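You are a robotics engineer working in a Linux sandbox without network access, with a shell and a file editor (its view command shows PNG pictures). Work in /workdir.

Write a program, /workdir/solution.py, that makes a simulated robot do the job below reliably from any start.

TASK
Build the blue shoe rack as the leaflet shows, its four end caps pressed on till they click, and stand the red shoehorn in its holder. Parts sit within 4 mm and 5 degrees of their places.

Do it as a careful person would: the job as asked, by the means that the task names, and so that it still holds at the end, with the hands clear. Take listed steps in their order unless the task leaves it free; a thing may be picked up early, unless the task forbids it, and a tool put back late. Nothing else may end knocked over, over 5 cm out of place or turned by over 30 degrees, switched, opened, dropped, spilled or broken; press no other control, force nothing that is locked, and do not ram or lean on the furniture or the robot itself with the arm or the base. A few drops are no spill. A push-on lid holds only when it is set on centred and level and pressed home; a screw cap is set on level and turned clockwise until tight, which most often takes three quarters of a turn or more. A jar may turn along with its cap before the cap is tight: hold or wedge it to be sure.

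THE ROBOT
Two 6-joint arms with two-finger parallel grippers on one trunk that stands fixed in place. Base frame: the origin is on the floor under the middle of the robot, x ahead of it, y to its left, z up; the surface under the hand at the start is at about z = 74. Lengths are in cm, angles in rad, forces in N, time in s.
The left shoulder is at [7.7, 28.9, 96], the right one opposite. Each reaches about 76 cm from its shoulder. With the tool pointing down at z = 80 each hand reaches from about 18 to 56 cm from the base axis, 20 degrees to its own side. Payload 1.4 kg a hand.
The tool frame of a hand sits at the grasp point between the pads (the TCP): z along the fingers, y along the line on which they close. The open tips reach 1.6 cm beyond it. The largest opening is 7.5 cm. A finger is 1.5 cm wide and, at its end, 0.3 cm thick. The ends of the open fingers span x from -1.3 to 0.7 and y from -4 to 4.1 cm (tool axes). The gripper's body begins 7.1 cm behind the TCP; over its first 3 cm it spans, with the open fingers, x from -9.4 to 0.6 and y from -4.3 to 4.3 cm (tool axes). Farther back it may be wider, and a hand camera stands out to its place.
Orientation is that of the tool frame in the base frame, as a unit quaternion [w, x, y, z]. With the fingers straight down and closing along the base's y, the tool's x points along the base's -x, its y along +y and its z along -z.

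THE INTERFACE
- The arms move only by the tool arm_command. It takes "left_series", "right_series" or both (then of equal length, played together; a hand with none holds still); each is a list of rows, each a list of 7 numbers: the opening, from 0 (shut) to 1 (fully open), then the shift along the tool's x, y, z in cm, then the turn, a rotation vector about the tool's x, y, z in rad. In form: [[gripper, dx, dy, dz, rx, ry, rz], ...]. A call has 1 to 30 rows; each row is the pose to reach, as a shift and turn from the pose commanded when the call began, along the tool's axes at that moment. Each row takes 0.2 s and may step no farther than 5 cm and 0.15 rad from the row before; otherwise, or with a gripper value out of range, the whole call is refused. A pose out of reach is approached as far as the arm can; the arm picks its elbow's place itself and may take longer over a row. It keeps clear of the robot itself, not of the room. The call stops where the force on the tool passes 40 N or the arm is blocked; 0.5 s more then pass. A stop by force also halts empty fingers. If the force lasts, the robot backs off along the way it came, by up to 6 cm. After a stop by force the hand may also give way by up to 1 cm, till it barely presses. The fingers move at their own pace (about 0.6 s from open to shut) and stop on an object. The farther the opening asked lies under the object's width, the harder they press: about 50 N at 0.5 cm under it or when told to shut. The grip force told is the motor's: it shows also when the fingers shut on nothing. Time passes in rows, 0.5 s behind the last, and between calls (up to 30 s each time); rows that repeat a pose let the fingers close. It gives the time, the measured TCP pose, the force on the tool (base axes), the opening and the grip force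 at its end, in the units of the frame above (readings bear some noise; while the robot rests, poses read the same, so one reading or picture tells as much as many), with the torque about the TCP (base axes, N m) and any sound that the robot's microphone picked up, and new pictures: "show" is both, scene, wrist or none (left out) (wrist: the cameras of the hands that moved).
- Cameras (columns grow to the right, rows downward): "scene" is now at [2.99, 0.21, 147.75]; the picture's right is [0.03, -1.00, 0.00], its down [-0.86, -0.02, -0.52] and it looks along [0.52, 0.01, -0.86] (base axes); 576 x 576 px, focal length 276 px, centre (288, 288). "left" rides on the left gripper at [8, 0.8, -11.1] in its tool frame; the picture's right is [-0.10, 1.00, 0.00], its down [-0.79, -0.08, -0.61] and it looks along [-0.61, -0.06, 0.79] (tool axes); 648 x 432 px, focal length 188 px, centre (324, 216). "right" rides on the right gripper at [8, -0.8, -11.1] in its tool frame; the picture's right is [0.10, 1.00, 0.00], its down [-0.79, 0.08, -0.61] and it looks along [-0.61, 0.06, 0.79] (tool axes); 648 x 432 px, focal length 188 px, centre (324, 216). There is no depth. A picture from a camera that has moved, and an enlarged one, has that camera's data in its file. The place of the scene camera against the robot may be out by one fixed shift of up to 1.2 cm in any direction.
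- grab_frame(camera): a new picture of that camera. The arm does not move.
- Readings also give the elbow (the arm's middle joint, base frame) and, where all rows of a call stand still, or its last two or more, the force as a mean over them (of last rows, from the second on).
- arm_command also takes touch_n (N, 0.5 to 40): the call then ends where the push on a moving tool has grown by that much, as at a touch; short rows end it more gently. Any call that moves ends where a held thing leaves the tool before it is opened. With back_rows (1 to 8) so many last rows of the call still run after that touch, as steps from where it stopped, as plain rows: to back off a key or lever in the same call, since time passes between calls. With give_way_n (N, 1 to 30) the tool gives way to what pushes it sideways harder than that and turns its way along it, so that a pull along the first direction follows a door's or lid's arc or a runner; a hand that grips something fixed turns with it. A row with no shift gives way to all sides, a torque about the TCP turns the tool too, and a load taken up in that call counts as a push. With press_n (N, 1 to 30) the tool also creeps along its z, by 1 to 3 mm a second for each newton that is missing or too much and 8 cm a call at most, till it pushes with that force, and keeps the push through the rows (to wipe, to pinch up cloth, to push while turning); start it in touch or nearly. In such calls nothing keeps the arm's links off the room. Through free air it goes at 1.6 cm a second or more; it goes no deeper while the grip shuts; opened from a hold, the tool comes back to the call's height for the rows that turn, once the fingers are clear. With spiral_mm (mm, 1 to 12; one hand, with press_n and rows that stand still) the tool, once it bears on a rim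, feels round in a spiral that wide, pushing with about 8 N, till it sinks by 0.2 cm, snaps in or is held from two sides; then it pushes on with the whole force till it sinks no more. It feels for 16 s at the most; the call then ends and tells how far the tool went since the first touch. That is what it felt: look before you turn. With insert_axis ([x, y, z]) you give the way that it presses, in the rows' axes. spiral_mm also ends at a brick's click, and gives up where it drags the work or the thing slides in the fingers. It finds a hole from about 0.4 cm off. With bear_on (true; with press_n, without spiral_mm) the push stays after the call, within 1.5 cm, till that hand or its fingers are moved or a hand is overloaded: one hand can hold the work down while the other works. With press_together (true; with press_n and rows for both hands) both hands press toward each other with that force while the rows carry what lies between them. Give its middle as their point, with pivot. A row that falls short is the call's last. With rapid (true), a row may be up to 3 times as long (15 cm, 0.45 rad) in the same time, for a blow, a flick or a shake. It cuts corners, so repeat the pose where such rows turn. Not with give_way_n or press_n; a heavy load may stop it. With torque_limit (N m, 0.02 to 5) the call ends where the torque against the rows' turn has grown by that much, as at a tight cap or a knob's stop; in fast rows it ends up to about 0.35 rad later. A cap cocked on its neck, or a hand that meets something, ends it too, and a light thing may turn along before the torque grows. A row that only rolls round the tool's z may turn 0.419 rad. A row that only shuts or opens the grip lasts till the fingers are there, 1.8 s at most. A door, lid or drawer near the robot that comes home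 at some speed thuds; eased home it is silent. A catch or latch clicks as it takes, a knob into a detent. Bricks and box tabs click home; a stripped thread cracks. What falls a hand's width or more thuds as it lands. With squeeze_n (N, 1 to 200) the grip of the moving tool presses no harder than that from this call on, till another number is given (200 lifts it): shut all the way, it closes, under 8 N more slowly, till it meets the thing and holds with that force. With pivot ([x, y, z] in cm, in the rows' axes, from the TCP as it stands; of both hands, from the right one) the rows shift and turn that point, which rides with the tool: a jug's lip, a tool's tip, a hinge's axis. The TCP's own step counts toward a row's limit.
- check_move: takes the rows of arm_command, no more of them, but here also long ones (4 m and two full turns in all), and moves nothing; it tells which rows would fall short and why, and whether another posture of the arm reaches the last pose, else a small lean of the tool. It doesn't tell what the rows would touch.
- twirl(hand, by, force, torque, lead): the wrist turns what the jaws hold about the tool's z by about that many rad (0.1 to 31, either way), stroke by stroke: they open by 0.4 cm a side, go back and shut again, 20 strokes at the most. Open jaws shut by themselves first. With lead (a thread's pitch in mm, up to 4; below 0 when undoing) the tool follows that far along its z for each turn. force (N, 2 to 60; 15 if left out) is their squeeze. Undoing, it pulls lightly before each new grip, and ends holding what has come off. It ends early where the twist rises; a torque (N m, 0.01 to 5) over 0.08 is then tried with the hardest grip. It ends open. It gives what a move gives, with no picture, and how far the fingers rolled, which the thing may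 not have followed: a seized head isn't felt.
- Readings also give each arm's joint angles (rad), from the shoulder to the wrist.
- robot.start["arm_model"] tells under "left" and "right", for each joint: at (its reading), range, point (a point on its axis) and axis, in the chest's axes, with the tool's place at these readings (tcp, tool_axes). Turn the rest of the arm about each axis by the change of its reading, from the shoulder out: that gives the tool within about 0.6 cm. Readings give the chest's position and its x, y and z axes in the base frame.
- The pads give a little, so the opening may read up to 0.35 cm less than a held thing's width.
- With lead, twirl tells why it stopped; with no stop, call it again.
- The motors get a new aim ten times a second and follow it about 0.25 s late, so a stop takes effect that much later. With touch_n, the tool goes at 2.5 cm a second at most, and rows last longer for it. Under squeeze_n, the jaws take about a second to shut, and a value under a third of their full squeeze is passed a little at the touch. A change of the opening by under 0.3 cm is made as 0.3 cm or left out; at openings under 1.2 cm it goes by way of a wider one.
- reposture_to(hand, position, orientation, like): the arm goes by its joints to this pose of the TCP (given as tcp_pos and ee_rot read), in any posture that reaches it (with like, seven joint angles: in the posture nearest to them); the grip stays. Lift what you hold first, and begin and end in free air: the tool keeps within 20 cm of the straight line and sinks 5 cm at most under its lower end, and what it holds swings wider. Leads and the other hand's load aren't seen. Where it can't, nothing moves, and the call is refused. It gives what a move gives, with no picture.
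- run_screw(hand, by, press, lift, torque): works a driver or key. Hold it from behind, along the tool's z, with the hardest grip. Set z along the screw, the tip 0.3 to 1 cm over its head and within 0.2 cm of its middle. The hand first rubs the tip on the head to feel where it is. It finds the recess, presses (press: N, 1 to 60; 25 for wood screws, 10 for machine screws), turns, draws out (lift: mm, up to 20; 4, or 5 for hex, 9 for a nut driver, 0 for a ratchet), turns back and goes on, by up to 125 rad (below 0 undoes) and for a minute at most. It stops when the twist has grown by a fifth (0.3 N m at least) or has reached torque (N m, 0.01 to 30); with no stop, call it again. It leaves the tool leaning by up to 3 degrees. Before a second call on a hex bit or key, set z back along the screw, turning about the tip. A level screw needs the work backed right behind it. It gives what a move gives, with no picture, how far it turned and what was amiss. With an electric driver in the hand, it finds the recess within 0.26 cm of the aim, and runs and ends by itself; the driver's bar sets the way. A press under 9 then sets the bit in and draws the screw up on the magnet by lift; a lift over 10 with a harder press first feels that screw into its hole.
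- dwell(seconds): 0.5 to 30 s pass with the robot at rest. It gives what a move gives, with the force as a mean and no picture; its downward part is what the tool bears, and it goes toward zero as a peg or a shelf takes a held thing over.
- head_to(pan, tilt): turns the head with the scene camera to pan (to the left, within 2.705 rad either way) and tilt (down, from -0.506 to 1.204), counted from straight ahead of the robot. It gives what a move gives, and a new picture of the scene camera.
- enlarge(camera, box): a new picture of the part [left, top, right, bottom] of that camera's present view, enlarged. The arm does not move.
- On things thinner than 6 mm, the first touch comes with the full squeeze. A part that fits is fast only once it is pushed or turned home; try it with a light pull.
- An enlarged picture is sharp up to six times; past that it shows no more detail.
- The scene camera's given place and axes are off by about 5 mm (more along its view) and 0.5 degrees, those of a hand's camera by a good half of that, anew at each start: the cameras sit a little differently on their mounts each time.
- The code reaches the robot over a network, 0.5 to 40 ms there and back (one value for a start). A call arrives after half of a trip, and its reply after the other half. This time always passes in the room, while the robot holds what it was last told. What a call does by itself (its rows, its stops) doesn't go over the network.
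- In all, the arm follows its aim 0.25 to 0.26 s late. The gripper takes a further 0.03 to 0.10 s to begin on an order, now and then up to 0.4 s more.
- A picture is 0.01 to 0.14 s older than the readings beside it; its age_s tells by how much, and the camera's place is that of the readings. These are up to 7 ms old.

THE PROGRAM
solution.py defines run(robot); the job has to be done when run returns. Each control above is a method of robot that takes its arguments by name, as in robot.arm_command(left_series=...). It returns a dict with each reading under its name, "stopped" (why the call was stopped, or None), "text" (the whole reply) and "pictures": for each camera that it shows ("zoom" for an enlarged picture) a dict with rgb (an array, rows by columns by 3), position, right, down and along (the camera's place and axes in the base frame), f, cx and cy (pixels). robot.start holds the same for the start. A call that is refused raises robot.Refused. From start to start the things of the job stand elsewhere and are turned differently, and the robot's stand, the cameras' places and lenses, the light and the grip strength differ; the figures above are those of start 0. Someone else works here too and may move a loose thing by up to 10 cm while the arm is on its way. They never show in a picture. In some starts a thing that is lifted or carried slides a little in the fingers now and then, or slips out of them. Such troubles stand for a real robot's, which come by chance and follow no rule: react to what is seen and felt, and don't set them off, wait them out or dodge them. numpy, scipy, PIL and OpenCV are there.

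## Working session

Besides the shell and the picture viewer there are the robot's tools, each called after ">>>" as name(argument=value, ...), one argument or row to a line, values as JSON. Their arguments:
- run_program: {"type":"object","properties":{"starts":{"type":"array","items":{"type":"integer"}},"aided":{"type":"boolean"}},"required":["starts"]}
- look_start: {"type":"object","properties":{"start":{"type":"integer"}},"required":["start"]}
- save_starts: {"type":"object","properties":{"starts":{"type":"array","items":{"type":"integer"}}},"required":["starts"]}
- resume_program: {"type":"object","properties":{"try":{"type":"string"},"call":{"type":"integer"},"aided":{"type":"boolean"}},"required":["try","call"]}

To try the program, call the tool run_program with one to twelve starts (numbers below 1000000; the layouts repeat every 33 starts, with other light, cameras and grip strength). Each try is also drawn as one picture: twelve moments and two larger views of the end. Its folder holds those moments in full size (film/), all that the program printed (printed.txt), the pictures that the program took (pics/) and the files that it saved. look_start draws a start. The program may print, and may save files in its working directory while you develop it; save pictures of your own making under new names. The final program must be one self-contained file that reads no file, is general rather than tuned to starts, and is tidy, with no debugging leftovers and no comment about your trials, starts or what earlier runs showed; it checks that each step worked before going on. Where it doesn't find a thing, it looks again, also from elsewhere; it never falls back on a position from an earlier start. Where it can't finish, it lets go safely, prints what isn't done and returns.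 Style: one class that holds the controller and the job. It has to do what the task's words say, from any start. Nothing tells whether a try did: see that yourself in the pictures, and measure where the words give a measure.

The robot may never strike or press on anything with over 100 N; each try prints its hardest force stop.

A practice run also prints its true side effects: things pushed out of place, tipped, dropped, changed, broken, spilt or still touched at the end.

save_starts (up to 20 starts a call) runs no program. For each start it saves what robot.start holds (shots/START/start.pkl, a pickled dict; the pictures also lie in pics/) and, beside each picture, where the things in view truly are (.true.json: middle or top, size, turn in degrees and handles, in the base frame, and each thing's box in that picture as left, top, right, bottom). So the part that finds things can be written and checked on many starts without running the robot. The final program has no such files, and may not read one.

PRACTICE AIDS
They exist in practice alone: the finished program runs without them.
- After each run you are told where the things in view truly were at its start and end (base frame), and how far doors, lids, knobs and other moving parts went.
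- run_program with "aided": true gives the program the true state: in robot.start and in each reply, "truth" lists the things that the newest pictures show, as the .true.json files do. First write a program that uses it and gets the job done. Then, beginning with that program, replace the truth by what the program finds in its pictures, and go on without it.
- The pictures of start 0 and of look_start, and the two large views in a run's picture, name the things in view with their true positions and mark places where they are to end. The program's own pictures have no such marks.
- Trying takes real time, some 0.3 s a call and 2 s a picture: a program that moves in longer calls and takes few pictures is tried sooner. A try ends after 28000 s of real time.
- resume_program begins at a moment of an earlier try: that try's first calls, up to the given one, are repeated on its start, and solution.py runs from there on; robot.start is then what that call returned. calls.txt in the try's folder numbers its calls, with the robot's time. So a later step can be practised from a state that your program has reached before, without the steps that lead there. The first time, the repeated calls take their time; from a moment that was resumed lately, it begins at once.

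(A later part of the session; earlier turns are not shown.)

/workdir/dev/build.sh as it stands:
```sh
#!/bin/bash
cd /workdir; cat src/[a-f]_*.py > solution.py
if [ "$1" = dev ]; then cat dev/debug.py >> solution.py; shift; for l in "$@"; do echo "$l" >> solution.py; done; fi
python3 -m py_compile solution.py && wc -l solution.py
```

```bash
cd /workdir && cat src/a_geom.py src/b_shapes.py
```

```text
"""Builds the blue shoe rack of the leaflet and stands the shoehorn in its holder.

Every part is found by fitting its outline to the camera pictures, and is steered to its seat by
what the cameras see. Lengths are in cm, angles in rad, poses are 4 x 4 matrices.
"""
import contextlib
import itertools
from collections import namedtuple

import cv2
import numpy as np
from scipy import ndimage
from scipy.linalg import block_diag
from scipy.sparse import csgraph, csr_matrix
from scipy.spatial import ConvexHull
from scipy.spatial.transform import Rotation

TABLE = 74.0
UP = np.array([0.0, 0.0, 1.0])


# ---------------------------------------------------------------- poses

def turn(vector):
    return Rotation.from_rotvec(vector).as_matrix()


def spin(axis, angle):
    """Turns about a coordinate axis, for an array of angles."""
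    angle = np.asarray(angle, float)
    R = np.zeros(angle.shape + (3, 3))
    i, j = (axis + 1) % 3, (axis + 2) % 3
    R[..., axis, axis] = 1
    R[..., i, i] = R[..., j, j] = np.cos(angle)
    R[..., j, i], R[..., i, j] = np.sin(angle), -np.sin(angle)
    return R


def pose(place=(0, 0, 0), axes=np.eye(3)):
    place = np.asarray(place, float)
    T = np.zeros(np.broadcast_shapes(place.shape[:-1], axes.shape[:-2]) + (4, 4))
    T[..., :3, :3], T[..., :3, 3], T[..., 3, 3] = axes, place, 1
    return T


def turned(axis, angle):
    return pose(axes=spin(axis, angle))


def flat(x, y, z, yaw=0.0):
    return pose(np.stack(np.broadcast_arrays(x, y, z), -1), spin(2, yaw))


def inv(T):
    return np.linalg.inv(T)


def apply(T, points):
    """Points in the frame of pose T (or of each of many poses), taken to the frame that T is in."""
    points = np.asarray(points, float)
    return points @ np.swapaxes(T[..., :3, :3], -1, -2) + (T[:3, 3] if T.ndim == 2 else T[..., None, :3, 3])


def step(twist):
    return pose(twist[..., :3], turn(twist[..., 3:]))


def gap(A, B):
    """The shift and turn from pose A to pose B, in A's axes."""
    D = inv(A) @ B
    return np.concatenate([D[..., :3, 3], Rotation.from_matrix(D[..., :3, :3]).as_rotvec()], -1)


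def between(A, B, shift, angle):
    """Poses that lead straight from A to B, B included, in steps of at most a shift and an angle."""
    way = gap(A, B)
    count = int(max(size(way[:3]) / shift, size(way[3:]) / angle)) + 1
    return list(A @ step(np.outer(np.arange(1, count + 1) / count, way)))


def adjoint(T):
    """Takes small shifts and turns of the frame T to the frame that T is in."""
    R = T[:3, :3]
    return np.block([[R, np.cross(T[:3, 3], R.T).T], [np.zeros((3, 3)), R]])


def shifted(T, by):
    return pose(T[..., :3, 3] + by, T[..., :3, :3])


def raised(T, by):
    return shifted(T, np.multiply.outer(by, UP))


def yaw_of(T):
    return np.arctan2(T[..., 1, 0], T[..., 0, 0])


def wrap(angle):
    return (angle + np.pi) % (2 * np.pi) - np.pi


def size(v):
    return np.linalg.norm(v, axis=-1)


def unit(v):
    return np.asarray(v, float) / np.maximum(size(v), 1e-9)[..., None]


def tool(place, yaw=0.0, tilt=0.0):
    """A tool pose with the fingers down, leaning by tilt toward the heading yaw, closing across it."""
    return pose(place, spin(2, yaw) @ spin(1, -np.asarray(tilt)) @ np.diag([-1.0, 1.0, -1.0]))


def degrees(first, last, by):
    return np.radians(np.arange(first, last + by / 2, by))

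# ---------------------------------------------------------------- shapes

def corners(low, high):
    return np.array(list(itertools.product(*zip(low, high))), float)


def prism(z0, z1, radius, sides=12):
    a = np.arange(sides) * 2 * np.pi / sides
    return np.array([[radius * np.cos(t), radius * np.sin(t), z] for z in (z0, z1) for t in a])


def faces(points):
    """The planes that bound the convex hull of the points."""
    return np.unique(np.round(ConvexHull(points).equations, 5), axis=0)


class Shape:
    """A rigid thing: its colour, the edges that pictures show of it, and the blocks that it fills.

    boxes, rods (along z) and solids hide what is behind them; boxes, rods, rings and lines give edges.
    """

    def __init__(self, colour, blocks=(), boxes=(), rods=(), rings=(), lines=(), solids=(), spacing=0.3):
        self.colour, self.spacing, self.rods = colour, spacing, list(rods)
        self.blocks, self.boxes = (np.array(b, float).reshape(-1, 2, 3) for b in (blocks, boxes))
        self.solids = [corners(*box) for box in self.boxes] + [np.array(s, float) for s in solids]
        self.solids += [prism(z0, z1, 0.97 * radius) for z0, z1, radius in rods]
        self.planes = [faces(solid) for solid in self.solids]
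        self.hull = np.vstack(self.solids)
        self.middle = (self.hull.min(0) + self.hull.max(0)) / 2
        self.radius = size(self.hull - self.middle).max()
        found = [self.box_edges(box) for box in self.boxes]
        found += [self.line(*ends) for ends in lines] + [self.ring(*ring) for ring in rings]
        self.edges = np.vstack(found + [np.zeros((0, 6))])
        self.edges = self.edges[np.unique(np.round(self.edges[:, :3], 2), axis=0, return_index=True)[1]]
        self.balls = np.vstack([self.balls_in(*block) for block in self.blocks] + [np.zeros((0, 4))])

    @staticmethod
    def balls_in(low, high):
        """Balls (x, y, z, radius) that fill a block."""
        radius = (high - low).min() / 2
        rows = [np.linspace(a + radius, b - radius, int(np.ceil((b - a - 2 * radius) / max(radius, 1.2) - 1e-6)) + 1)
                for a, b in zip(low, high)]
        return np.array([(*centre, radius) for centre in itertools.product(*rows)])

    def line(self, a, b):
        a, b = np.array(a, float), np.array(b, float)
        n = max(1, int(np.linalg.norm(b - a) / self.spacing))
        points = a + np.outer((np.arange(n) + 0.5) / n, b - a)
        return np.hstack([points, np.tile(unit(b - a), (n, 1))])

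    def ring(self, x, y, z, radius):
        a = np.linspace(0, 2 * np.pi, max(12, int(10 * radius / self.spacing)), endpoint=False)
        return np.stack([x + radius * np.cos(a), y + radius * np.sin(a), z + 0 * a, -np.sin(a), np.cos(a), 0 * a], 1)

    def box_edges(self, box):
        """Those stretches of a box's edges that are edges of the whole shape."""
        found = []
        for a, b in itertools.combinations(corners(*box), 2):
            if np.count_nonzero(a != b) == 1:
                edge, (u, v) = self.line(a, b), np.eye(3)[a == b] * 0.02
                probes = edge[:, None, None, :3] + np.array([u + v, u - v, v - u, -u - v])[:, None]
                inside = ((probes > self.boxes[:, 0]) & (probes < self.boxes[:, 1])).all(3).any(2)
                found.append(edge[inside.sum(1) % 2 == 1])
        return np.vstack(found)

    def outline(self, eye):
        """Points and directions of all edges, with the rods' flanks as seen from the eye."""
        found, reach, heading = [self.edges], np.hypot(*eye[:2]), np.arctan2(eye[1], eye[0])
        for z0, z1, radius in self.rods:
            for side in (-1, 1) if reach > 1.3 * radius else ():
                a = heading + side * np.arccos(radius / reach)
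                x, y = radius * np.cos(a), radius * np.sin(a)
                found.append(self.line((x, y, z0), (x, y, z1)))
        return np.vstack(found)


def notched_bar(x, inward, low, high):
    """The boxes of a bar along y at x whose four notches open upward and toward inward."""
    back, front = sorted((x, x - 1.285 * inward)), sorted((x, x + 1.285 * inward))
    ends = [-11.17] + [y + side * 0.72 for y in NOTCHES for side in (-1, 1)] + [11.17]
    floor = high - NOTCH_DEPTH
    boxes = [[(back[0], -11.17, low), (back[1], 11.17, high)], [(front[0], -11.17, low), (front[1], 11.17, floor)]]
    return boxes + [[(front[0], a, floor), (front[1], b, high)] for a, b in zip(ends[::2], ends[1::2])]


def rectangle(x0, x1, y0, y1, z):
    loop = [(x0, y0, z), (x1, y0, z), (x1, y1, z), (x0, y1, z)]
    return list(zip(loop, loop[1:] + loop[:1]))


def column(z0, z1, radius):
    return [(-radius, -radius, z0), (radius, radius, z1)]


def chain(points):
    return list(zip(points, points[1:]))


def comb(x):
    """The boxes of one of the two combs in which the rails come."""
    ends = [-12.56] + [y + side * 0.775 for y in TRAY_SLOTS for side in (-1, 1)] + [12.56]
    teeth = [[(x - 0.775, a, 1.35), (x + 0.775, b, 2.08)] for a, b in zip(ends[::2], ends[1::2])]
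    return teeth + [[(x - 0.775, -12.56, 0), (x + 0.775, 12.56, 1.35)]]


def horn_shape():
    """A square stem that flares into a thin blade, hollow toward +x."""
    rim = [(0, 0.88, -0.39, 0.39), (4.93, 0.88, -0.39, 0.39), (8.0, 1.35, 0.05, 0.5), (11.08, 1.78, 0.35, 0.6),
           (13.66, 1.8, 0.36, 0.61), (14.6, 1.47, 0.16, 0.41), (14.98, 0.68, -0.17, 0.08)]
    rails = [[(row[face], side * row[1], row[0]) for row in rim] for face in (2, 3) for side in (-1, 1)]
    lines = [line for rail in rails for line in chain(rail)] + rectangle(-0.39, 0.39, -0.88, 0.88, 0)
    lines += [(rails[k][-1], rails[k + 1][-1]) for k in (0, 2)]
    solids = [[rail[k] for rail in rails for k in (n, n + 1)] for n in range(len(rim) - 1)]
    return Shape("red", [[(-0.39, -0.88, 0), (0.39, 0.88, 7)], [(-0.35, -1.8, 7), (0.55, 1.8, 15)]],
                 lines=lines, solids=solids)


def finger_shape(side):
    slices = [(1.65, -0.6, 0.28), (0.3, -1.8, 0.45), (-0.9, -3.0, 0.85), (-5, -9.3, 2.9), (-6.3, -9.3, 2.9)]
    solids = [[(x, side * y, z) for z, back, thick in part for x in (0.7, back) for y in (0, thick)]
              for part in (slices[:3], slices[2:])]
    outline = [(0.99, 1.29, -3.3), (0.61, 0.745, -0.9), (0.78, 0.4, 0.3), (0.65, 0.277, 1.6), (0.65, 0, 1.6),
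               (-0.43, 0, 1.6), (-1.62, 0, 0.3), (-2.39, 0, -0.9), (-3.6, 0, -2.8)]
    return Shape("grey", solids=solids, lines=chain([(x, side * y, z) for x, y, z in outline]), spacing=0.12)


NOTCHES = (-6.0, -2.0, 2.0, 6.0)
SPAN, PITCH, SLOT = 13.5, 9.8, (15.8, -4.0)
FOOT_TOP, FRAME_TOP, NOTCH_DEPTH, FLOOR, STAND_FLOOR = 3.6, 2.6, 1.3, 0.8, 0.6
POST_LENGTH, SHOULDER, RAIL_HALF, RAIL_RADIUS, CAP_HEIGHT = 19.1, 15.0, 13.35, 0.65, 2.08
TRAY_SLOTS = (np.arange(8) - 3.5) * 3.1
STAND_SLOTS = (np.arange(5) - 2) * 4.7
HOLES = [(x, y) for x in (-SPAN, SPAN) for y in (-PITCH, PITCH)]

CROSSBARS = [[(1.285 - SPAN, y - 1.045, 0.09), (SPAN - 1.285, y + 1.045, 1.17)] for y in (-PITCH, PITCH)]
HOLDER = [(SPAN + 1.285, -5.56, 0.09), (16.71, -2.44, 3.52)]
FOOT = Shape("blue", [[(x - 1.3, -11.2, 0), (x + 1.3, 11.2, FOOT_TOP)] for x in (-SPAN, SPAN)] + CROSSBARS + [HOLDER],
             boxes=notched_bar(SPAN, -1, 0.09, 3.57) + notched_bar(-SPAN, 1, 0.09, 3.57) + CROSSBARS + [HOLDER],
             rings=[(x, y, FOOT_TOP, 0.85) for x, y in HOLES],
             lines=rectangle(SLOT[0] - 0.485, SLOT[0] + 0.485, SLOT[1] - 0.985, SLOT[1] + 0.985, 3.54))
FRAME = Shape("blue", [(-1.3, -11.2, 0), (1.3, 11.2, FRAME_TOP)], boxes=notched_bar(0, -1, 0.02, 2.58),
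              rings=[(0, y, z, 0.65) for y in (-PITCH, PITCH) for z in (0, FRAME_TOP)])
RAIL = Shape("grey", column(-RAIL_HALF, RAIL_HALF, RAIL_RADIUS), rods=[(-RAIL_HALF, RAIL_HALF, RAIL_RADIUS)],
             rings=[(0, 0, z, RAIL_RADIUS) for z in (-RAIL_HALF, RAIL_HALF)])
POST = Shape("grey", [column(0, SHOULDER, 0.78), column(SHOULDER, POST_LENGTH, 0.61)],
             rods=[(0, SHOULDER, 0.78), (SHOULDER, POST_LENGTH - 0.25, 0.61)],
             rings=[(0, 0, 0, 0.78), (0, 0, SHOULDER, 0.78), (0, 0, POST_LENGTH, 0.38)])
CAP = Shape("blue", column(0, CAP_HEIGHT, 1.0), rods=[(0, 1.76, 1.0)], spacing=0.15,
            rings=[(0, 0, 0, 1.0), (0, 0, 1.76, 1.0), (0, 0, CAP_HEIGHT, 0.695)],
            solids=[np.vstack([prism(0, 1.76, 0.97), prism(0, CAP_HEIGHT, 0.67)])])
HORN = horn_shape()
TRAY_BARS = [[(-8.725, a, 0), (8.725, b, 0.85)] for a, b in ((-12.56, -11.18), (11.18, 12.56))]
TRAY = Shape("wood", [[(x - 0.775, -12.56, 0), (x + 0.775, 12.56, 2.08)] for x in (-9.5, 9.5)] + TRAY_BARS,
             boxes=comb(-9.5) + comb(9.5) + TRAY_BARS)
STAND_BOX = [(-11.4, -2.4, 0), (11.4, 2.4, 2.97)]
STAND = Shape("wood", STAND_BOX, boxes=STAND_BOX)
HAND = Shape("grey", solids=[corners((-9.4, -4.4, -8.4), (0.8, 4.4, -6.0)), prism(-18, -8, 3.0) - [4.4, 0, 0]])
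FINGERS = [finger_shape(side) for side in (-1, 1)]
```

```bash
cd /workdir && cat src/c_fit.py
```

```text
# ---------------------------------------------------------------- fitting shapes to pictures

class Body:
    """A pose relative to a parent (or to the room), with the shape that rides on it."""

    def __init__(self, T, shape=None, parent=None, kind=None):
        self.T, self.shape, self.parent, self.kind, self.slots = T, shape, parent, kind, None

    def world(self):
        return self.parent.world() @ self.T if self.parent else self.T

    def middle(self):
        return apply(self.world(), self.shape.middle)

    def hull(self):
        return apply(self.world(), self.shape.hull)

    def lineage(self):
        return [self] + (self.parent.lineage() if self.parent else [])

    def put(self, T, parent=None):
        """Sets the pose in the room, and what the body moves with from now on."""
        self.T, self.parent = inv(parent.world()) @ T if parent else T, parent

    def basis(self):
        """How the pose moves with the body's estimated numbers."""
        return np.eye(6)

    def nudge(self, by):
        self.T = self.T @ step(by)


class Belief:
    """The joint covariance of all that is estimated: the poses of things and cameras, and the arms' errors."""

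    def __init__(self):
        self.P, self.bodies = np.zeros((0, 0)), []

    def add(self, body, spread=(0,) * 6):
        body.slots = len(self.P) + np.arange(len(spread))
        self.P = block_diag(self.P, np.diag(np.square(spread)))
        self.bodies.append(body)
        return body

    def fade(self, slots, kept):
        self.P[slots] *= kept
        self.P[:, slots] *= kept

    def doubt(self, body, spread, frame=None, afresh=False):
        """Adds doubt of three shifts and three turns, in the axes of frame or else level about the body's middle."""
        slots = body.slots[-6:]
        if afresh:
            self.fade(slots, 0)
        A = adjoint(inv(body.world()) @ (pose(body.middle()) if frame is None else frame)) * spread
        self.P[np.ix_(slots, slots)] += A @ A.T

    def attach(self, body, parent):
        """Lets the body, where it is now, move with another parent."""
        M, back = np.eye(len(self.P)), inv(body.world())
        M[body.slots] = 0
        for sign, nodes in ((1, body.lineage()), (-1, parent.lineage() if parent else [])):
            for node in nodes:
                M[np.ix_(body.slots, node.slots)] += sign * adjoint(back @ node.world()) @ node.basis()
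        self.P = M @ self.P @ M.T
        body.put(body.world(), parent)

    def basis(self, bodies):
        G = np.zeros((6 * len(bodies), len(self.P)))
        for k, body in enumerate(bodies):
            G[6 * k:6 * k + 6, body.slots] = body.basis()
        return G

    def update(self, G, spread, offset, information):
        gain = self.P @ G.T
        change = gain @ np.linalg.solve(spread, offset)
        self.P -= gain @ np.linalg.solve(np.eye(len(G)) + information @ spread, information) @ gain.T
        self.P = (self.P + self.P.T) / 2
        for body in self.bodies:
            body.nudge(change[body.slots])


class View:
    """A picture, the body of the camera that took it, and the bodies and balls that may block its sight."""

    def __init__(self, picture, camera, solids=(), balls=np.zeros((0, 4))):
        self.camera, self.solids, self.balls, self.f = camera, list(solids), balls, float(picture["f"])
        self.centre = np.array([picture["cx"], picture["cy"]], float) - 0.5
        self.rgb = cv2.GaussianBlur(np.asarray(picture["rgb"], np.float32), (0, 0), 0.7)
        self.size = np.array(self.rgb.shape[1::-1])
        self.balanced = self.rgb / self.grey_cast()
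        self.maps = {}

    def grey_cast(self):
        pixels = self.rgb[::4, ::4].reshape(-1, 3) + 1
        tint = pixels / pixels.mean(1, keepdims=True)
        grey = (np.ptp(tint, axis=1) < 0.45) & (tint[:, 2] < 1.1) & (pixels.mean(1) > 0.5 * pixels.mean())
        return np.median(tint[grey], axis=0).astype(np.float32) if grey.sum() > 50 else np.ones(3, np.float32)

    def colour(self, name):
        """How much each pixel has of a colour: about 0 for none and 1 for the full colour."""
        if name not in self.maps:
            r, g, b = np.moveaxis(self.balanced, 2, 0)
            total = r + g + b + 25
            if name == "blue":
                self.maps[name] = (b - r) / total / 0.3
            elif name == "red":
                self.maps[name] = (r - 2 * g + b) / total / 0.4
            elif name == "wood":
                self.maps[name] = (np.minimum(r - b, 2.5 * (g - b))) / total / 0.2
            else:
                self.maps[name] = np.log(total) / 0.7
        return self.maps[name]

    def project(self, points):
        local = apply(inv(self.camera.world()), points)
        depth = np.maximum(local[..., 2], 0.5)
        return self.centre + self.f * local[..., :2] / depth[..., None], local[..., 2]

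    def rays(self, pixels):
        local = np.concatenate([(np.asarray(pixels, float) - self.centre) / self.f, np.ones(np.shape(pixels)[:-1] + (1,))], -1)
        return unit(local @ self.camera.world()[:3, :3].T)

    def on_level(self, pixels, z):
        eye, rays = self.camera.world()[:3, 3], self.rays(pixels)
        return eye + rays * ((z - eye[2]) / np.minimum(rays[..., 2:], -1e-3))

    def shows(self, pixels, border=3):
        return ((pixels > border) & (pixels < self.size - 1 - border)).all(-1)

    def in_sight(self, body):
        """Whether most of a body is in the picture, with no other thing in front of it."""
        points = apply(body.world(), body.shape.balls[:, :3])
        others = [other for other in self.solids if other.lineage()[-1] is not body.lineage()[-1]]
        covered = hidden(self.camera.world()[:3, 3], points, others, self.balls)
        return (self.shows(self.project(points)[0]) & ~covered).mean() > 0.6

    @staticmethod
    def sample(image, pixels):
        grid = np.ascontiguousarray(pixels, np.float32).reshape(len(pixels), -1, 2)
        found = cv2.remap(image, grid, None, cv2.INTER_LINEAR, borderMode=cv2.BORDER_REPLICATE)
        return found.reshape(pixels.shape[:-1] + image.shape[2:])

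    def edge_maps(self, name, blur):
        """The strength of a colour's edges for six directions, widened by blur pixels."""
        if (name, blur) not in self.maps:
            image = cv2.GaussianBlur(self.colour(name), (0, 0), max(0.6, 0.3 * blur))
            scale = max(1.0, 0.4 * blur) / 8
            gx, gy = cv2.Sobel(image, cv2.CV_32F, 1, 0, scale=scale), cv2.Sobel(image, cv2.CV_32F, 0, 1, scale=scale)
            size = np.hypot(gx, gy) + 1e-6
            strength = np.tanh(size / 0.1)
            self.maps[name, blur] = np.stack([
                cv2.GaussianBlur(strength * (((gx * np.cos(a) + gy * np.sin(a)) / size) ** 4 - 0.2), (0, 0), blur)
                for a in np.arange(6, dtype=np.float32) * np.float32(np.pi / 6)])
        return self.maps[name, blur]

    def silhouette(self, bodies, border=0):
        """The pixels that the bodies cover, and those within a border of cm round them."""
        mask = np.zeros(self.rgb.shape[:2], np.uint8)
        for body in bodies:
            for solid in body.shape.solids:
                pixels, depth = self.project(apply(body.world(), solid))
                if depth.min() > 1:
                    outline = cv2.convexHull(np.rint(pixels).astype(np.int32))
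                    cv2.fillConvexPoly(mask, outline, 1)
                    cv2.polylines(mask, [outline], True, 1, max(1, int(2 * border * self.f / depth.mean())))
        return mask > 0


def hidden(eye, points, bodies, balls):
    """Which points have one of the balls, or a solid of the bodies, between them and the eye."""
    rays, far = unit(points - eye), size(points - eye)

    def behind(centres, radii):
        along = np.clip(rays @ (centres - eye).T, 0, far[:, None])
        return (size(centres - eye) ** 2 - 2 * along * (rays @ (centres - eye).T) + along ** 2 < radii ** 2).any(1)

    covered = behind(balls[:, :3], balls[:, 3])
    for body in bodies:
        near = np.flatnonzero(behind(body.middle()[None], body.shape.radius) & ~covered)
        back = inv(body.world())
        start, way = apply(back, eye), (rays[near] * (far[near, None] - 0.12)) @ back[:3, :3].T
        for planes in body.shape.planes if len(near) else ():
            height, slope = planes[:, :3] @ start + planes[:, 3] + 0.002, way @ planes[:, :3].T
            at = -height / np.where(np.abs(slope) < 1e-9, 1e-9, slope)
            covered[near] |= np.where(slope < 0, at, 0).max(1) < np.where(slope >= 0, at, 1).min(1).clip(max=1)
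    return covered


class Fit:
    """Moves bodies and cameras, within their doubt, until the targets' edges lie on edges in the pictures."""
    MODEL_ERROR = np.array([0.008, 0.008, 0.008, 0.0004, 0.0004, 0.0004])
    rng = np.random.default_rng(0)

    def __init__(self, belief, views, targets):
        self.belief, self.views, self.targets = belief, views, targets
        nodes = [node for body in targets + [view.camera for view in views] for node in body.lineage()]
        self.free = [node for node in dict.fromkeys(nodes) if node.slots is not None]
        self.prior = [body.T for body in self.free]
        self.basis = belief.basis(self.free)
        self.spread = self.basis @ belief.P @ self.basis.T + np.diag(np.tile(self.MODEL_ERROR ** 2, len(self.free)))
        self.stiffness, self.information = np.linalg.inv(self.spread), 0 * self.spread
        self.matches = []

    def offset(self):
        return np.concatenate([gap(T, body.T) for T, body in zip(self.prior, self.free)])

    def move(self, by):
        for k, body in enumerate(self.free):
            body.T = body.T @ step(by[6 * k:6 * k + 6])

    def undo(self):
        for T, body in zip(self.prior, self.free):
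            body.T = T

    def accept(self):
        offset = self.offset()
        self.undo()
        self.belief.update(self.basis, self.spread, offset, self.information)

    def solve(self, *wanted):
        """Refines the poses, as they are or else after coarse searches, and keeps the best match of the wanted."""
        results = []
        for searched in (False, True, True):
            self.undo()
            (self.search() if searched else self).refine()
            shares, away = [self.share(body) for body in wanted], self.offset()
            score = np.mean(shares) + self.share() - 0.002 * away @ self.stiffness @ away
            results.append((score, [body.T for body in self.free], self.information, self.matches))
            if min(shares) > 0.84:
                break
        _, poses, self.information, self.matches = max(results, key=lambda result: result[0])
        for body, T in zip(self.free, poses):
            body.T = T
        return self

    def share(self, *bodies):
        """The share of the visible edge points, of these targets or of all, that lie on an edge in the pictures."""
        found = [good for body, good in self.matches if body in bodies or not bodies]
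        return sum(good.sum() for good in found) / max(sum(map(len, found)), 12)

    def visible_edges(self):
        for view in self.views:
            eye = view.camera.world()[:3, 3]
            for body in self.targets:
                T = body.world()
                edges = body.shape.outline(apply(inv(T), eye))
                pixels, depth = view.project(apply(T, edges[:, :3]))
                edges = edges[view.shows(pixels) & (depth > 2)]
                points = apply(T, edges[:, :3])
                across = size(np.cross(unit(points - eye), edges[:, 3:] @ T[:3, :3].T))
                solids = dict.fromkeys(view.solids + [body]) if view.solids else ()
                edges = edges[~hidden(eye, points, solids, view.balls) & (across > 0.2)]
                if len(edges):
                    yield view, body, edges

    def linearise(self, view, body, edges):
        """Pixels, image normals and depths of edge points, and how the pixels move with the free poses."""
        T, C = body.world(), view.camera.world()
        points = apply(T, edges[:, :3])
        pixels, depth = view.project(points)
        slope = (view.f * C[:3, :2].T - (pixels - view.centre)[:, :, None] * C[:3, 2]) / depth[:, None, None]
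        along = unit(np.einsum("nij,nj->ni", slope, edges[:, 3:] @ T[:3, :3].T))
        motion = np.zeros((len(points), 2, len(self.spread)))
        for k, node in enumerate(self.free):
            sign = (node in body.lineage()) - (node in view.camera.lineage())
            if sign:
                N = node.world()
                lever = np.cross((points - N[:3, 3])[:, None], slope)
                motion[:, :, 6 * k:6 * k + 6] = sign * np.concatenate([slope @ N[:3, :3], lever @ N[:3, :3]], 2)
        return pixels, along[:, ::-1] * [-1, 1], depth, motion

    def search(self):
        """A coarse random search over the free poses, on ever sharper edge maps."""
        mean, covariance = -self.offset(), self.spread
        for _ in range(6):
            sets = []
            for view, body, edges in self.visible_edges():
                pixels, normals, _, motion = self.linearise(view, body, edges[self.rng.permutation(len(edges))[:200]])
                width = np.sqrt(((motion @ covariance) * motion).sum((1, 2)).mean())
                sets.append((view, body, pixels, normals, motion, width))
            if all(width < 2 for *_, width in sets):
                break
            trials = self.rng.multivariate_normal(mean, covariance, 1500, method="eigh").astype(np.float32)
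            trials[0] = 0
            away = trials + self.offset()
            score = -0.3 * ((away @ self.stiffness) * away).sum(1)
            for view, body, pixels, normals, motion, width in sets:
                blur = 1.5 if width < 7 else 3 if width < 16 else 6
                moves = trials @ motion.reshape(-1, len(mean)).T.astype(np.float32)
                at = np.clip(np.rint(pixels + moves.reshape(len(trials), -1, 2)), 0, view.size - 1).astype(int)
                way = np.rint(np.arctan2(normals[:, 1], normals[:, 0]) / (np.pi / 6)).astype(int) % 6
                score += view.edge_maps(body.shape.colour, blur)[way, at[..., 1], at[..., 0]].sum(1) * max(1, blur / 2)
            best = trials[np.argsort(-score)[:40]]
            centre = best[:8].mean(0)
            self.move(centre)
            mean, covariance = 0 * mean, 1.5 * (best - centre).T @ (best - centre) / len(best) + 0.02 * covariance
        return self

    @staticmethod
    def nearby_edges(view, colour, pixels, normals, reach):
        """For each point, the offsets along its normal and the strengths of the three best edges."""
        offsets = np.arange(-reach - 1, reach + 1.01, 0.5)
        grid = pixels[:, None] + offsets[None, :, None] * normals[:, None]
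        along = normals[:, None, ::-1] * [-1, 1]
        profile = sum(view.sample(view.rgb, grid + s * along) for s in (-1, 0, 1)) / 3
        change = np.linalg.norm(profile[:, 2:] - profile[:, :-2], axis=2)
        level = np.linalg.norm(profile[:, 1:-1], axis=2) + 40
        left, mid, right = change[:, :-2], change[:, 1:-1], change[:, 2:]
        strength = np.where((mid > left) & (mid >= right) & view.shows(grid[:, 2:-2], 1), mid / level[:, 1:-1], 0)
        if colour != "grey":
            tint = ndimage.maximum_filter1d(view.sample(view.colour(colour), grid), 9, axis=1)
            strength = strength * np.clip(4 * tint[:, 2:-2] - 0.8, 0, 1)
        where = offsets[2:-2] + 0.25 * (left - right) / np.minimum(left - 2 * mid + right, -1e-6)
        best = np.argsort(-strength, axis=1)[:, :3]
        return np.take_along_axis(where, best, 1), np.take_along_axis(strength, best, 1)

    def refine(self):
        for reach in (5, 3, 2.5):
            sets, owners, self.matches = [], [], []
            for view, body, edges in self.visible_edges():
                owners.append(body)
                pixels, normals, depth, motion = self.linearise(view, body, edges)
                scale = view.f / depth
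                wide = reach * max(1.0, np.median(scale) / 20)
                where, strength = self.nearby_edges(view, body.shape.colour, pixels, normals, np.ceil(wide))
                noise = np.hypot(0.4, 0.025 * scale)
                sets.append((np.einsum("ni,nik->nk", normals, motion), where, strength, noise, wide + 0 * noise))
            if not sets:
                break
            J, where, strength, noise, wide = (np.concatenate(column) for column in zip(*sets))
            trust = np.clip((strength - 0.015) / 0.05, 0, 1) * np.sqrt(strength / (strength[:, :1] + 1e-9))
            pull, by = self.stiffness @ self.offset(), np.zeros(len(self.spread))
            for share in (0.5, 0.35, 0.25, 0.15, 0, 0):
                miss = where - (J @ by)[:, None]
                weights = trust / (1 + (miss / np.maximum(1.5 * noise, share * wide)[:, None]) ** 2) ** 2
                pick = weights.argmax(1)[:, None]
                weight = 0.25 * weights.max(1) / noise ** 2
                self.information = J.T @ (J * weight[:, None])
                wanted = J.T @ (weight * np.take_along_axis(where, pick, 1)[:, 0])
                by = np.linalg.solve(self.information + self.stiffness, wanted - pull)
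            self.move(by)
            good = ((np.abs(where - (J @ by)[:, None]) < 2.2 * noise[:, None]) & (strength > 0.025)).any(1)
            self.matches = list(zip(owners, np.split(good, np.cumsum([len(columns[0]) for columns in sets]))))
        return self
```

```bash
cd /workdir && cat src/d_kin.py dev/debug.py dev/resume.sh
```

```text
# ---------------------------------------------------------------- the arms

class Arm(Body):
    """One arm: its kinematics, the errors of its readings as learnt so far, and the true pose T of its tool.

    The joints are base turn, shoulder, elbow, wrist pitch, wrist swing and roll. The errors are a shift and turn
    of the base, joint offsets, the joints' sag under weight, a shift and turn of the tool, and a passing rest.
    """
    UPPER, FORE, WRIST, TIP = 26.4, np.array([-6.0, 0, 24.5]), 7.2, np.array([4.4, 0, 16.8])
    BASE, JOINTS, SAG, TOOL, REST = (slice(k, k + 6) for k in range(0, 30, 6))
    SPREAD = np.array([[0.3, 0.3, 0.3, 0.008, 0.008, 0.008], [0.035] * 6, [0, 0.003, 0.003, 0.008, 0.008, 0.004],
                       [0.25, 0.25, 0.25, 0.015, 0.015, 0.015], [0.1, 0.1, 0.1, 0.003, 0.003, 0.003]]).ravel()
    PLAY = np.array([0.008, 0.012, 0.016, 0.028, 0.025, 0.025])
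    STRIDE, WIDEST = np.array([45.0, 45, 40, 26, 22, 12]), 7.5

    def __init__(self, side, model):
        super().__init__(np.eye(4), HAND)
        self.side, self.sign = side, 1 if side == "right" else -1
        self.base = np.array([6.0, -30.0 * self.sign, 96.0])
        self.low, self.high = np.delete(np.array(model["range"]), 2, 0).T
        self.errors = np.zeros(30)
        self.errors[self.SAG] = 0, 0, 0, 0.014, 0.014, 0
        self.fingers = [Body(np.eye(4), shape, self) for shape in FINGERS]
        self.camera = Body(np.eye(4), parent=self)
        self.read, self.width, self.opening, self.force, self.held = np.eye(4), 0.0, self.WIDEST, np.zeros(3), None
        self.aim, self.park = np.eye(4), self.inverse(tool((36, -31 * self.sign, 114), 0, 0.95))[0]

    def links(self, q):
        """Tool poses, and the points and axes of the joints, for joint angles of shape (..., 6)."""
        q, s = np.asarray(q, float), self.sign
        A = spin(2, s * q[..., 0])
        shoulder = self.base + 2 * A[..., 0]
        elbow = shoulder + self.UPPER * (A @ spin(1, q[..., 1]))[..., 2]
        wrist = elbow + A @ spin(1, q[..., 1] + q[..., 2]) @ self.FORE
        W = A @ spin(1, q[..., 1:4].sum(-1))
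        swing = wrist + self.WRIST * W[..., 2]
        R = W @ spin(0, s * (q[..., 4] - np.pi / 2)) @ spin(2, s * q[..., 5])
        points = np.stack([self.base + 0 * shoulder, shoulder, elbow, wrist, swing, swing], -2)
        axes = np.stack([s * A[..., 2], A[..., 1], A[..., 1], A[..., 1], s * W[..., 0], s * R[..., 2]], -2)
        return pose(swing + R @ self.TIP, R), points, axes

    def forward(self, q):
        return self.links(q)[0]

    def inverse(self, T):
        """Joint angles for tool poses of shape (..., 4, 4), and how far they keep from their limits."""
        R, s = T[..., :3, :3], self.sign
        swing = T[..., :3, 3] - R @ self.TIP - self.base
        heading = np.arctan2(swing[..., 1], swing[..., 0])
        local = spin(2, -heading) @ R
        lean = -np.arcsin(np.clip(local[..., 1, 2], -1, 1))
        pitch = np.arctan2(local[..., 0, 2], local[..., 2, 2]) % (2 * np.pi)
        rest = spin(0, -lean) @ spin(1, -pitch) @ local
        out = np.hypot(swing[..., 0], swing[..., 1]) - 2 - self.WRIST * np.sin(pitch)
        up = swing[..., 2] - self.WRIST * np.cos(pitch)
        fore = np.linalg.norm(self.FORE)
        cosine = (out ** 2 + up ** 2 - self.UPPER ** 2 - fore ** 2) / (2 * self.UPPER * fore)
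        bend = np.arccos(np.clip(cosine, -1, 1))
        shoulder = np.arctan2(out, up) - np.arctan2(fore * np.sin(bend), self.UPPER + fore * np.cos(bend))
        elbow = bend - np.arctan2(self.FORE[0], self.FORE[2])
        q = np.stack([s * heading, shoulder, elbow, pitch - shoulder - elbow, np.pi / 2 + s * lean,
                      s * np.arctan2(rest[..., 1, 0], rest[..., 0, 0])], -1)
        room = np.minimum(q - self.low, self.high - q).min(-1)
        return q, np.minimum(room, np.where(cosine < 1, bend - 0.25, 0.75 - cosine))

    def weight_torques(self, q):
        T, points, axes = self.links(q)
        hand = T[..., :3, 3] + T[..., :3, :3] @ [-4.4, 0, -10]
        shoulder, elbow, wrist, swing = np.moveaxis(points[..., 1:5, :], -2, 0)
        masses = [(1.5, (shoulder + elbow) / 2, 2), (1.0, (elbow + wrist) / 2, 3), (0.45, wrist, 4), (0.4, swing, 5),
                  (0.7, hand, 6)]
        return sum((axes * np.cross(place[..., None, :] - points, -0.098 * mass * UP)).sum(-1) * (np.arange(6) < joints)
                   for mass, place, joints in masses)

    def joint_errors(self, q):
        return self.errors[self.JOINTS] + self.errors[self.SAG] * self.weight_torques(q)

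    def end_errors(self):
        return (pose(self.base) @ step(self.errors[self.BASE]) @ pose(-self.base),
                step(self.errors[self.TOOL]) @ step(self.errors[self.REST]))

    def true_pose(self, read):
        q, (before, after) = self.inverse(read)[0], self.end_errors()
        return before @ self.forward(q + self.joint_errors(q)) @ inv(self.forward(q)) @ read @ after

    def read_pose(self, T):
        """What the readings show when the tool truly is at the poses T."""
        before, after = self.end_errors()
        q = self.inverse(inv(before) @ T @ inv(after))[0]
        return self.forward(q - self.joint_errors(q - self.joint_errors(q)))

    def basis(self):
        q = self.inverse(self.read)[0]
        T, points, axes = self.links(q)
        joints = np.hstack([np.cross(axes, T[:3, 3] - points) @ T[:3, :3], axes @ T[:3, :3]]).T
        return np.hstack([adjoint(inv(T) @ pose(self.base)), joints, joints * self.weight_torques(q), np.eye(6), np.eye(6)])

    def nudge(self, by):
        wanted = self.T @ step(self.basis() @ by)
        self.errors += by
        self.errors[self.REST] += gap(self.true_pose(self.read), wanted)
        self.T = self.true_pose(self.read)

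    def take_readings(self, reply, belief):
        w, *xyz = reply[self.side + "_ee_rot"]
        read = pose(reply[self.side + "_tcp_pos"], Rotation.from_quat([*xyz, w]).as_matrix())
        moved = gap(self.read, read)
        way = size(moved[:3]) / 40 + size(moved[3:]) / 1.5
        if way > 0.002:
            kept, slots = np.exp(-way), self.slots[self.REST]
            self.errors[self.REST] *= kept
            belief.fade(slots, kept)
            belief.P[slots, slots] += (1 - kept ** 2) * self.SPREAD[self.REST] ** 2 + (0.15 * self.SPREAD[self.REST]) ** 2
        self.read, self.T = read, self.true_pose(read)
        self.width, self.force = reply[self.side + "_gripper_width"], np.array(reply[self.side + "_contact_force"])
        for side, finger in zip((-1, 1), self.fingers):
            finger.T = pose((0, side * self.width / 2, 0))

    def allow_for_trailing(self, share):
        """Moves aim, the readings that the present command is expected to give, toward the actual readings."""
        self.aim = self.aim @ step(share * gap(self.aim, self.read))

    def joints(self):
        return self.inverse(self.T)[0]

    @staticmethod
    def finger_balls(opening):
        """Balls (x, y, z, radius) in the tool's frame that fill the fingers."""
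        slices = [(1.5, -0.6, 0.3), (0.9, -1.2, 0.38), (0.3, -1.8, 0.48), (-0.5, -2.7, 0.72), (-1.5, -3.9, 1.1),
                  (-2.7, -5.7, 1.7), (-4.0, -7.7, 2.3), (-5.3, -9.3, 2.9)]
        return np.array([(x, side * (opening + thick) / 2, z, thick / 2) for z, back, thick in slices for side in (-1, 1)
                         for x in np.linspace(0.7 - thick / 2, back + thick / 2, 3 if z > 0.5 else 5)])

    def body_balls(self, q):
        """The centres, for joint angles of shape (n, 6), and the radii of balls that fill the hand and the arm."""
        T, points, axes = self.links(q)
        hand = np.array([(x, y, -7.3, 1.9) for x in (-0.7, -4.3, -7.9) for y in (-3, 0, 3)]
                        + [(-4.4, 0, -11, 3.1), (-4.4, 0, -14.5, 3.1), (8.3, -0.8 * self.sign, -11.4, 1.5)]
                        + [(x, 0, -11.6, 1.1) for x in (0, 2, 4, 6)])
        shoulder, elbow, wrist, swing = np.moveaxis(points[:, 1:5], 1, 0)
        links = [swing, swing - 4.2 * self.sign * axes[:, 4], wrist] + [wrist + k / 5 * (elbow - wrist) for k in range(1, 6)]
        links += [elbow + k / 4 * (shoulder - elbow) for k in (1, 2)]
        return np.concatenate([apply(T, hand[:, :3]), np.stack(links, 1)], 1), np.r_[hand[:, 3], 4.2, 3.8, [5.0] * 8]

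    def balls(self, q):
        """Balls (x, y, z, radius) in the room that fill the arm at the joint angles q."""
        (centres, radii), fingers = self.body_balls(q[None]), self.finger_balls(self.width)
        return np.vstack([np.c_[centres[0], radii], np.c_[apply(self.forward(q), fingers[:, :3]), fingers[:, 3]]])

    def hand_balls(self):
        """Balls in the tool's frame that fill the fingers and what they hold."""
        if not self.held:
            return np.vstack([self.finger_balls(self.width), self.finger_balls(self.opening)])
        load = self.held.shape.balls
        return np.vstack([self.finger_balls(self.width), np.c_[apply(self.held.T, load[:, :3]), load[:, 3]]])


# ================================================================ development only
import pickle, sys, time, types, os, traceback, functools
np.set_printoptions(precision=2, suppress=True, linewidth=200)
_log = open("log.txt", "w", buffering=1)
_state = dict(n=0, truth=[], calls=0, depth=0)
_NAMES = {id(v): k for k, v in list(globals().items()) if isinstance(v, Shape)}
def _name(b): return _NAMES.get(id(b.shape), "fing" if b.shape else "cam")
def L(*a): print("%5.0f" % time.process_time(), " " * _state["depth"] + " ".join(map(str, a)), file=_log)
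def _pose(T): return "(%.1f %.1f %.1f|%.0f)" % (*T[:3, 3], np.degrees(yaw_of(T)))
def _tool(T): return "(%.1f %.1f %.1f|h%.0f t%.0f l%.0f)" % (*T[:3, 3], np.degrees(np.arctan2(-T[0, 1], T[1, 1])), np.degrees(np.arccos(-T[2, 2].clip(-1, 1))), np.degrees(np.arcsin(T[2, 1])))
def _fmt(a):
    if isinstance(a, Plan): return "Plan(%.1f %s %s@%s ->%s)" % (a.cost, a.arm and a.arm.side, _name(a.part), a.arm and _tool(a.part.world() @ a.grip), _pose(a.goal))
    if isinstance(a, Arm): return a.side
    if isinstance(a, Kind): return a.name
    if isinstance(a, Seat): return a.kind.name + _pose(a.T)
    if isinstance(a, Body): return _name(a) + _pose(a.world())
    if isinstance(a, np.ndarray) and a.shape == (4, 4): return _pose(a)
    if isinstance(a, tuple): return " ".join(map(_fmt, a))
    if isinstance(a, (bool, np.bool_, str, type(None))): return str(a)
    if isinstance(a, float): return "%.2f" % a
    return ""
def _trace(name, result=False):
    f = getattr(ShoeRack, name, None)
    if f is None: return
    def g(self, *a, **k):
        if not result: L(name, _fmt(a), "c%d" % _state["calls"])
        _state["depth"] += 1
        try: r = f(self, *a, **k)
        except Setback as e: L("!! Setback", e); raise
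        finally: _state["depth"] -= 1
        if result: L(name, _fmt(a), "=>", _fmt(r))
        return r
    setattr(ShoeRack, name, g)
for _n in "survey review place_foot fit_part pick shift set_down put_away insert let_go overlook make_way give_up".split(): _trace(_n)
for _n in "find stopover press handiness".split(): _trace(_n, True)
def _wrap(cls, name):
    def deco(g):
        f = getattr(cls, name); setattr(cls, name, lambda self, *a, **k: g(f, self, *a, **k))
    return deco
@_wrap(ShoeRack, "command")
def _(f, self, arm, reads, **o):
    r = f(self, arm, reads, **o)
    e = gap(arm.read, reads[-1])
    if not r or o or _state.get("verbose") or "sound" in self.reply["text"].lower():
        L("cmd", len(reads), o, "at", arm.read[:3, 3], "lag", reads[-1][:3, 3] - arm.read[:3, 3], "F", arm.force, "w", arm.width, self.reply["stopped"], "|", " / ".join(l for l in self.reply["text"].split("\n") if not l.startswith(("left_", "right_", "t:", "chest", "head", "right joints", "left joints")))[:300])
    return r
@_wrap(ShoeRack, "lower")
def _(f, self, arm, over, *a):
    F = arm.force; p = arm.held; e = (apply(p.world(), p.kind.joints) - apply(over(p.kind.depth), p.kind.joints)).ravel(); r = f(self, arm, over, *a)
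    L("LOWER", p.kind.name, "from", e, "got %.2f of %.1f" % (r, p.kind.depth), "trail", arm.read[:3, 3] - arm.aim[:3, 3], "F", F, "->", arm.force); return r
@_wrap(ShoeRack, "press")
def _(f, self, *a):
    _state["verbose"] = True; r = f(self, *a); _state["verbose"] = False; return r
_miss = ShoeRack.miss
def _logged_miss(part, T, *a):
    r = _miss(part, T, *a)
    if r < 5: L("miss %.2f" % r, (apply(part.world(), part.kind.joints) - apply(T, part.kind.joints)).ravel())
    return r
ShoeRack.miss = staticmethod(_logged_miss)
@_wrap(ShoeRack, "settle")
def _(f, self, arm, T, within, points=((0, 0, 0),)):
    c = _state["calls"]; r = f(self, arm, T, within, points); L("settle x%d" % (_state["calls"] - c), (apply(arm.T, points) - apply(T, points)).ravel()); return r
@_wrap(ShoeRack, "set_fingers")
def _(f, self, arm, o):
    r = f(self, arm, o); L("fingers", o, "->", arm.width, "F", arm.force); return r
@_wrap(Room, "path")
def _(f, self, arm, a, b, hand):
    r = f(self, arm, a, b, hand); L("path", arm.side, None if r is None else len(r), "to", _tool(arm.forward(b)), "gaps", self.clearance(arm, np.array([a, b]), hand)); return r
_KEY = dict(FOOT="foot", FRAME="frame", RAIL="rail", POST="post", CAP="cap", HORN="horn")
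def _truth(b):
    c = [np.array(t["centre"]) for t in _state["truth"] if _KEY.get(_name(b), "?") in t["name"]]
    return min(c, key=lambda c: size(c - b.middle())) if c else None
@_wrap(ShoeRack, "observe")
def _(f, self, views, targets, landmarks=()):
    _state["n"] += 1; n = _state["n"]
    bodies = list(dict.fromkeys([*targets, *landmarks]))
    def rel(): return [inv(views[0].camera.world()) @ b.world() for b in targets]
    before, fits = rel(), []
    blob = pickle.dumps(dict(belief=self.belief, targets=targets, landmarks=landmarks, things=self.things, arms=self.arms, truth=_state["truth"], views=[(v.raw, v.camera, v.solids, v.balls) for v in views])) if KEEP_FITS else None
    r = f(self, views, targets, landmarks)
    fit = _state["fit"]
    moves = ["%.2f" % size(apply(A, b.shape.middle) - apply(B, b.shape.middle)) for A, B, b in zip(before, rel(), targets)]
    shares = " ".join("%s %.2f/%d" % (_name(b), fit.share(b), sum(len(g) for o, g in fit.matches if o is b)) for b in bodies[:3])
    extra = ""
    for b in bodies[:2]:
        t, t0 = _truth(b), self.foot and _truth(self.foot)
        if t is not None and b is not self.foot: extra += " | %s err %s" % (_name(b), b.middle() - t - (0 if t0 is None else (self.foot.middle() - t0) * [1, 1, 0]))
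    L("obs#%d" % n, "OK" if r else "FAIL", shares, "moved", *moves, extra)
    ims = []
    for v in views:
        im = np.clip(v.rgb * 1.3, 0, 255).astype(np.uint8); F = Fit.__new__(Fit); F.views, F.targets = [v], bodies
        for _, b, e in F.visible_edges():
            for u in v.project(apply(b.world(), e[:, :3]))[0]: cv2.circle(im, (int(u[0] * 16), int(u[1] * 16)), 9, (255, 255, 0), -1, cv2.LINE_AA, 4)
        ims.append(cv2.resize(im, None, fx=432 / im.shape[0], fy=432 / im.shape[0], interpolation=cv2.INTER_AREA))
    cv2.imwrite("o%03d.jpg" % n, np.hstack(ims)[..., ::-1], [cv2.IMWRITE_JPEG_QUALITY, 85])
    if blob and (KEEP_FITS == "all" or not r): open("o%03d.pkl" % n, "wb").write(blob)
    return r
@_wrap(Fit, "solve")
def _(f, self, *a): _state["fit"] = self; return f(self, *a)
@_wrap(View, "__init__")
def _(f, self, picture, *a):
    f(self, picture, *a); self.raw = dict(picture, rgb=cv2.imencode(".jpg", np.asarray(picture["rgb"]), [cv2.IMWRITE_JPEG_QUALITY, 96, cv2.IMWRITE_JPEG_SAMPLING_FACTOR, cv2.IMWRITE_JPEG_SAMPLING_FACTOR_444])[1])
class _Robot:
    def __init__(s, robot): s._r, s.start, s.Refused = robot, robot.start, robot.Refused
    def __getattr__(s, name):
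        def call(**k):
            _state["calls"] += 1
            r = getattr(s._r, name)(**k)
            if r.get("truth"):
                _state["truth"] = r["truth"] + (_state["truth"] if _state.get("still") else []); _state["still"] = True
            if name == "arm_command": _state["still"] = False
            return r
        return call
def _shared(name): return globals()[name]
for _k, _v in list(globals().items()):
    if isinstance(_v, (Shape, Kind)): _v._global = _k
def _reduce(self, protocol): return (_shared, (self._global,)) if hasattr(self, "_global") else object.__reduce_ex__(self, protocol)
Shape.__reduce_ex__ = Kind.__reduce_ex__ = _reduce
import copy, zlib, base64
def _checkpoint(job, tag):
    d = {k: v for k, v in job.__dict__.items() if k not in ("robot", "reply")}
    d["lenses"] = {k: copy.copy(v) for k, v in job.lenses.items()}
    for v in d["lenses"].values(): v.rgb = v.balanced = v.raw = None; v.maps = {}
    open("ck%04d.pkl" % _state["calls"], "wb").write(zlib.compress(pickle.dumps(d))); L("checkpoint", _state["calls"], tag)
for _n in ("fit_part", "insert", "place_foot", "review", "let_go"):
    _wrap(ShoeRack, _n)(lambda f, self, *a, _n=_n, **k: (_checkpoint(self, _n), f(self, *a, **k))[1])
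RESUME, BODY = None, lambda job: job.work()
def _resumed(robot):
    job = ShoeRack.__new__(ShoeRack); job.__dict__.update(pickle.loads(zlib.decompress(base64.b64decode(RESUME[1]))))
    job.robot, job.reply, _state["calls"] = robot, robot.start, RESUME[0]
    BODY(job)
_run = run
def run(robot):
    sys.modules[__name__] = types.ModuleType(__name__); sys.modules[__name__].__dict__.update(globals())
    try: (_resumed if RESUME else _run)(_Robot(robot))
    except Exception: L(traceback.format_exc()); print(traceback.format_exc()[-600:])
    L("end calls", _state["calls"])
KEEP_FITS = "all"

#!/bin/bash
# dev/resume.sh RUN CALL [extra file]   -> solution.py that resumes from checkpoint
cd /workdir; dev/build.sh dev >/dev/null
python3 - "$@" <<'P'
import sys,glob,base64
f=glob.glob('/workdir/runs/%s*/ck%04d.pkl'%(sys.argv[1],int(sys.argv[2])))[0]
with open('/workdir/solution.py','a') as o:
    o.write('RESUME = (%d, %r)\n'%(int(sys.argv[2]),base64.b64encode(open(f,'rb').read()).decode()))
    for x in sys.argv[3:]: o.write(open(x).read())
print('try',f.split('/')[-2],'call',int(sys.argv[2]))
P
python3 -m py_compile solution.py
```

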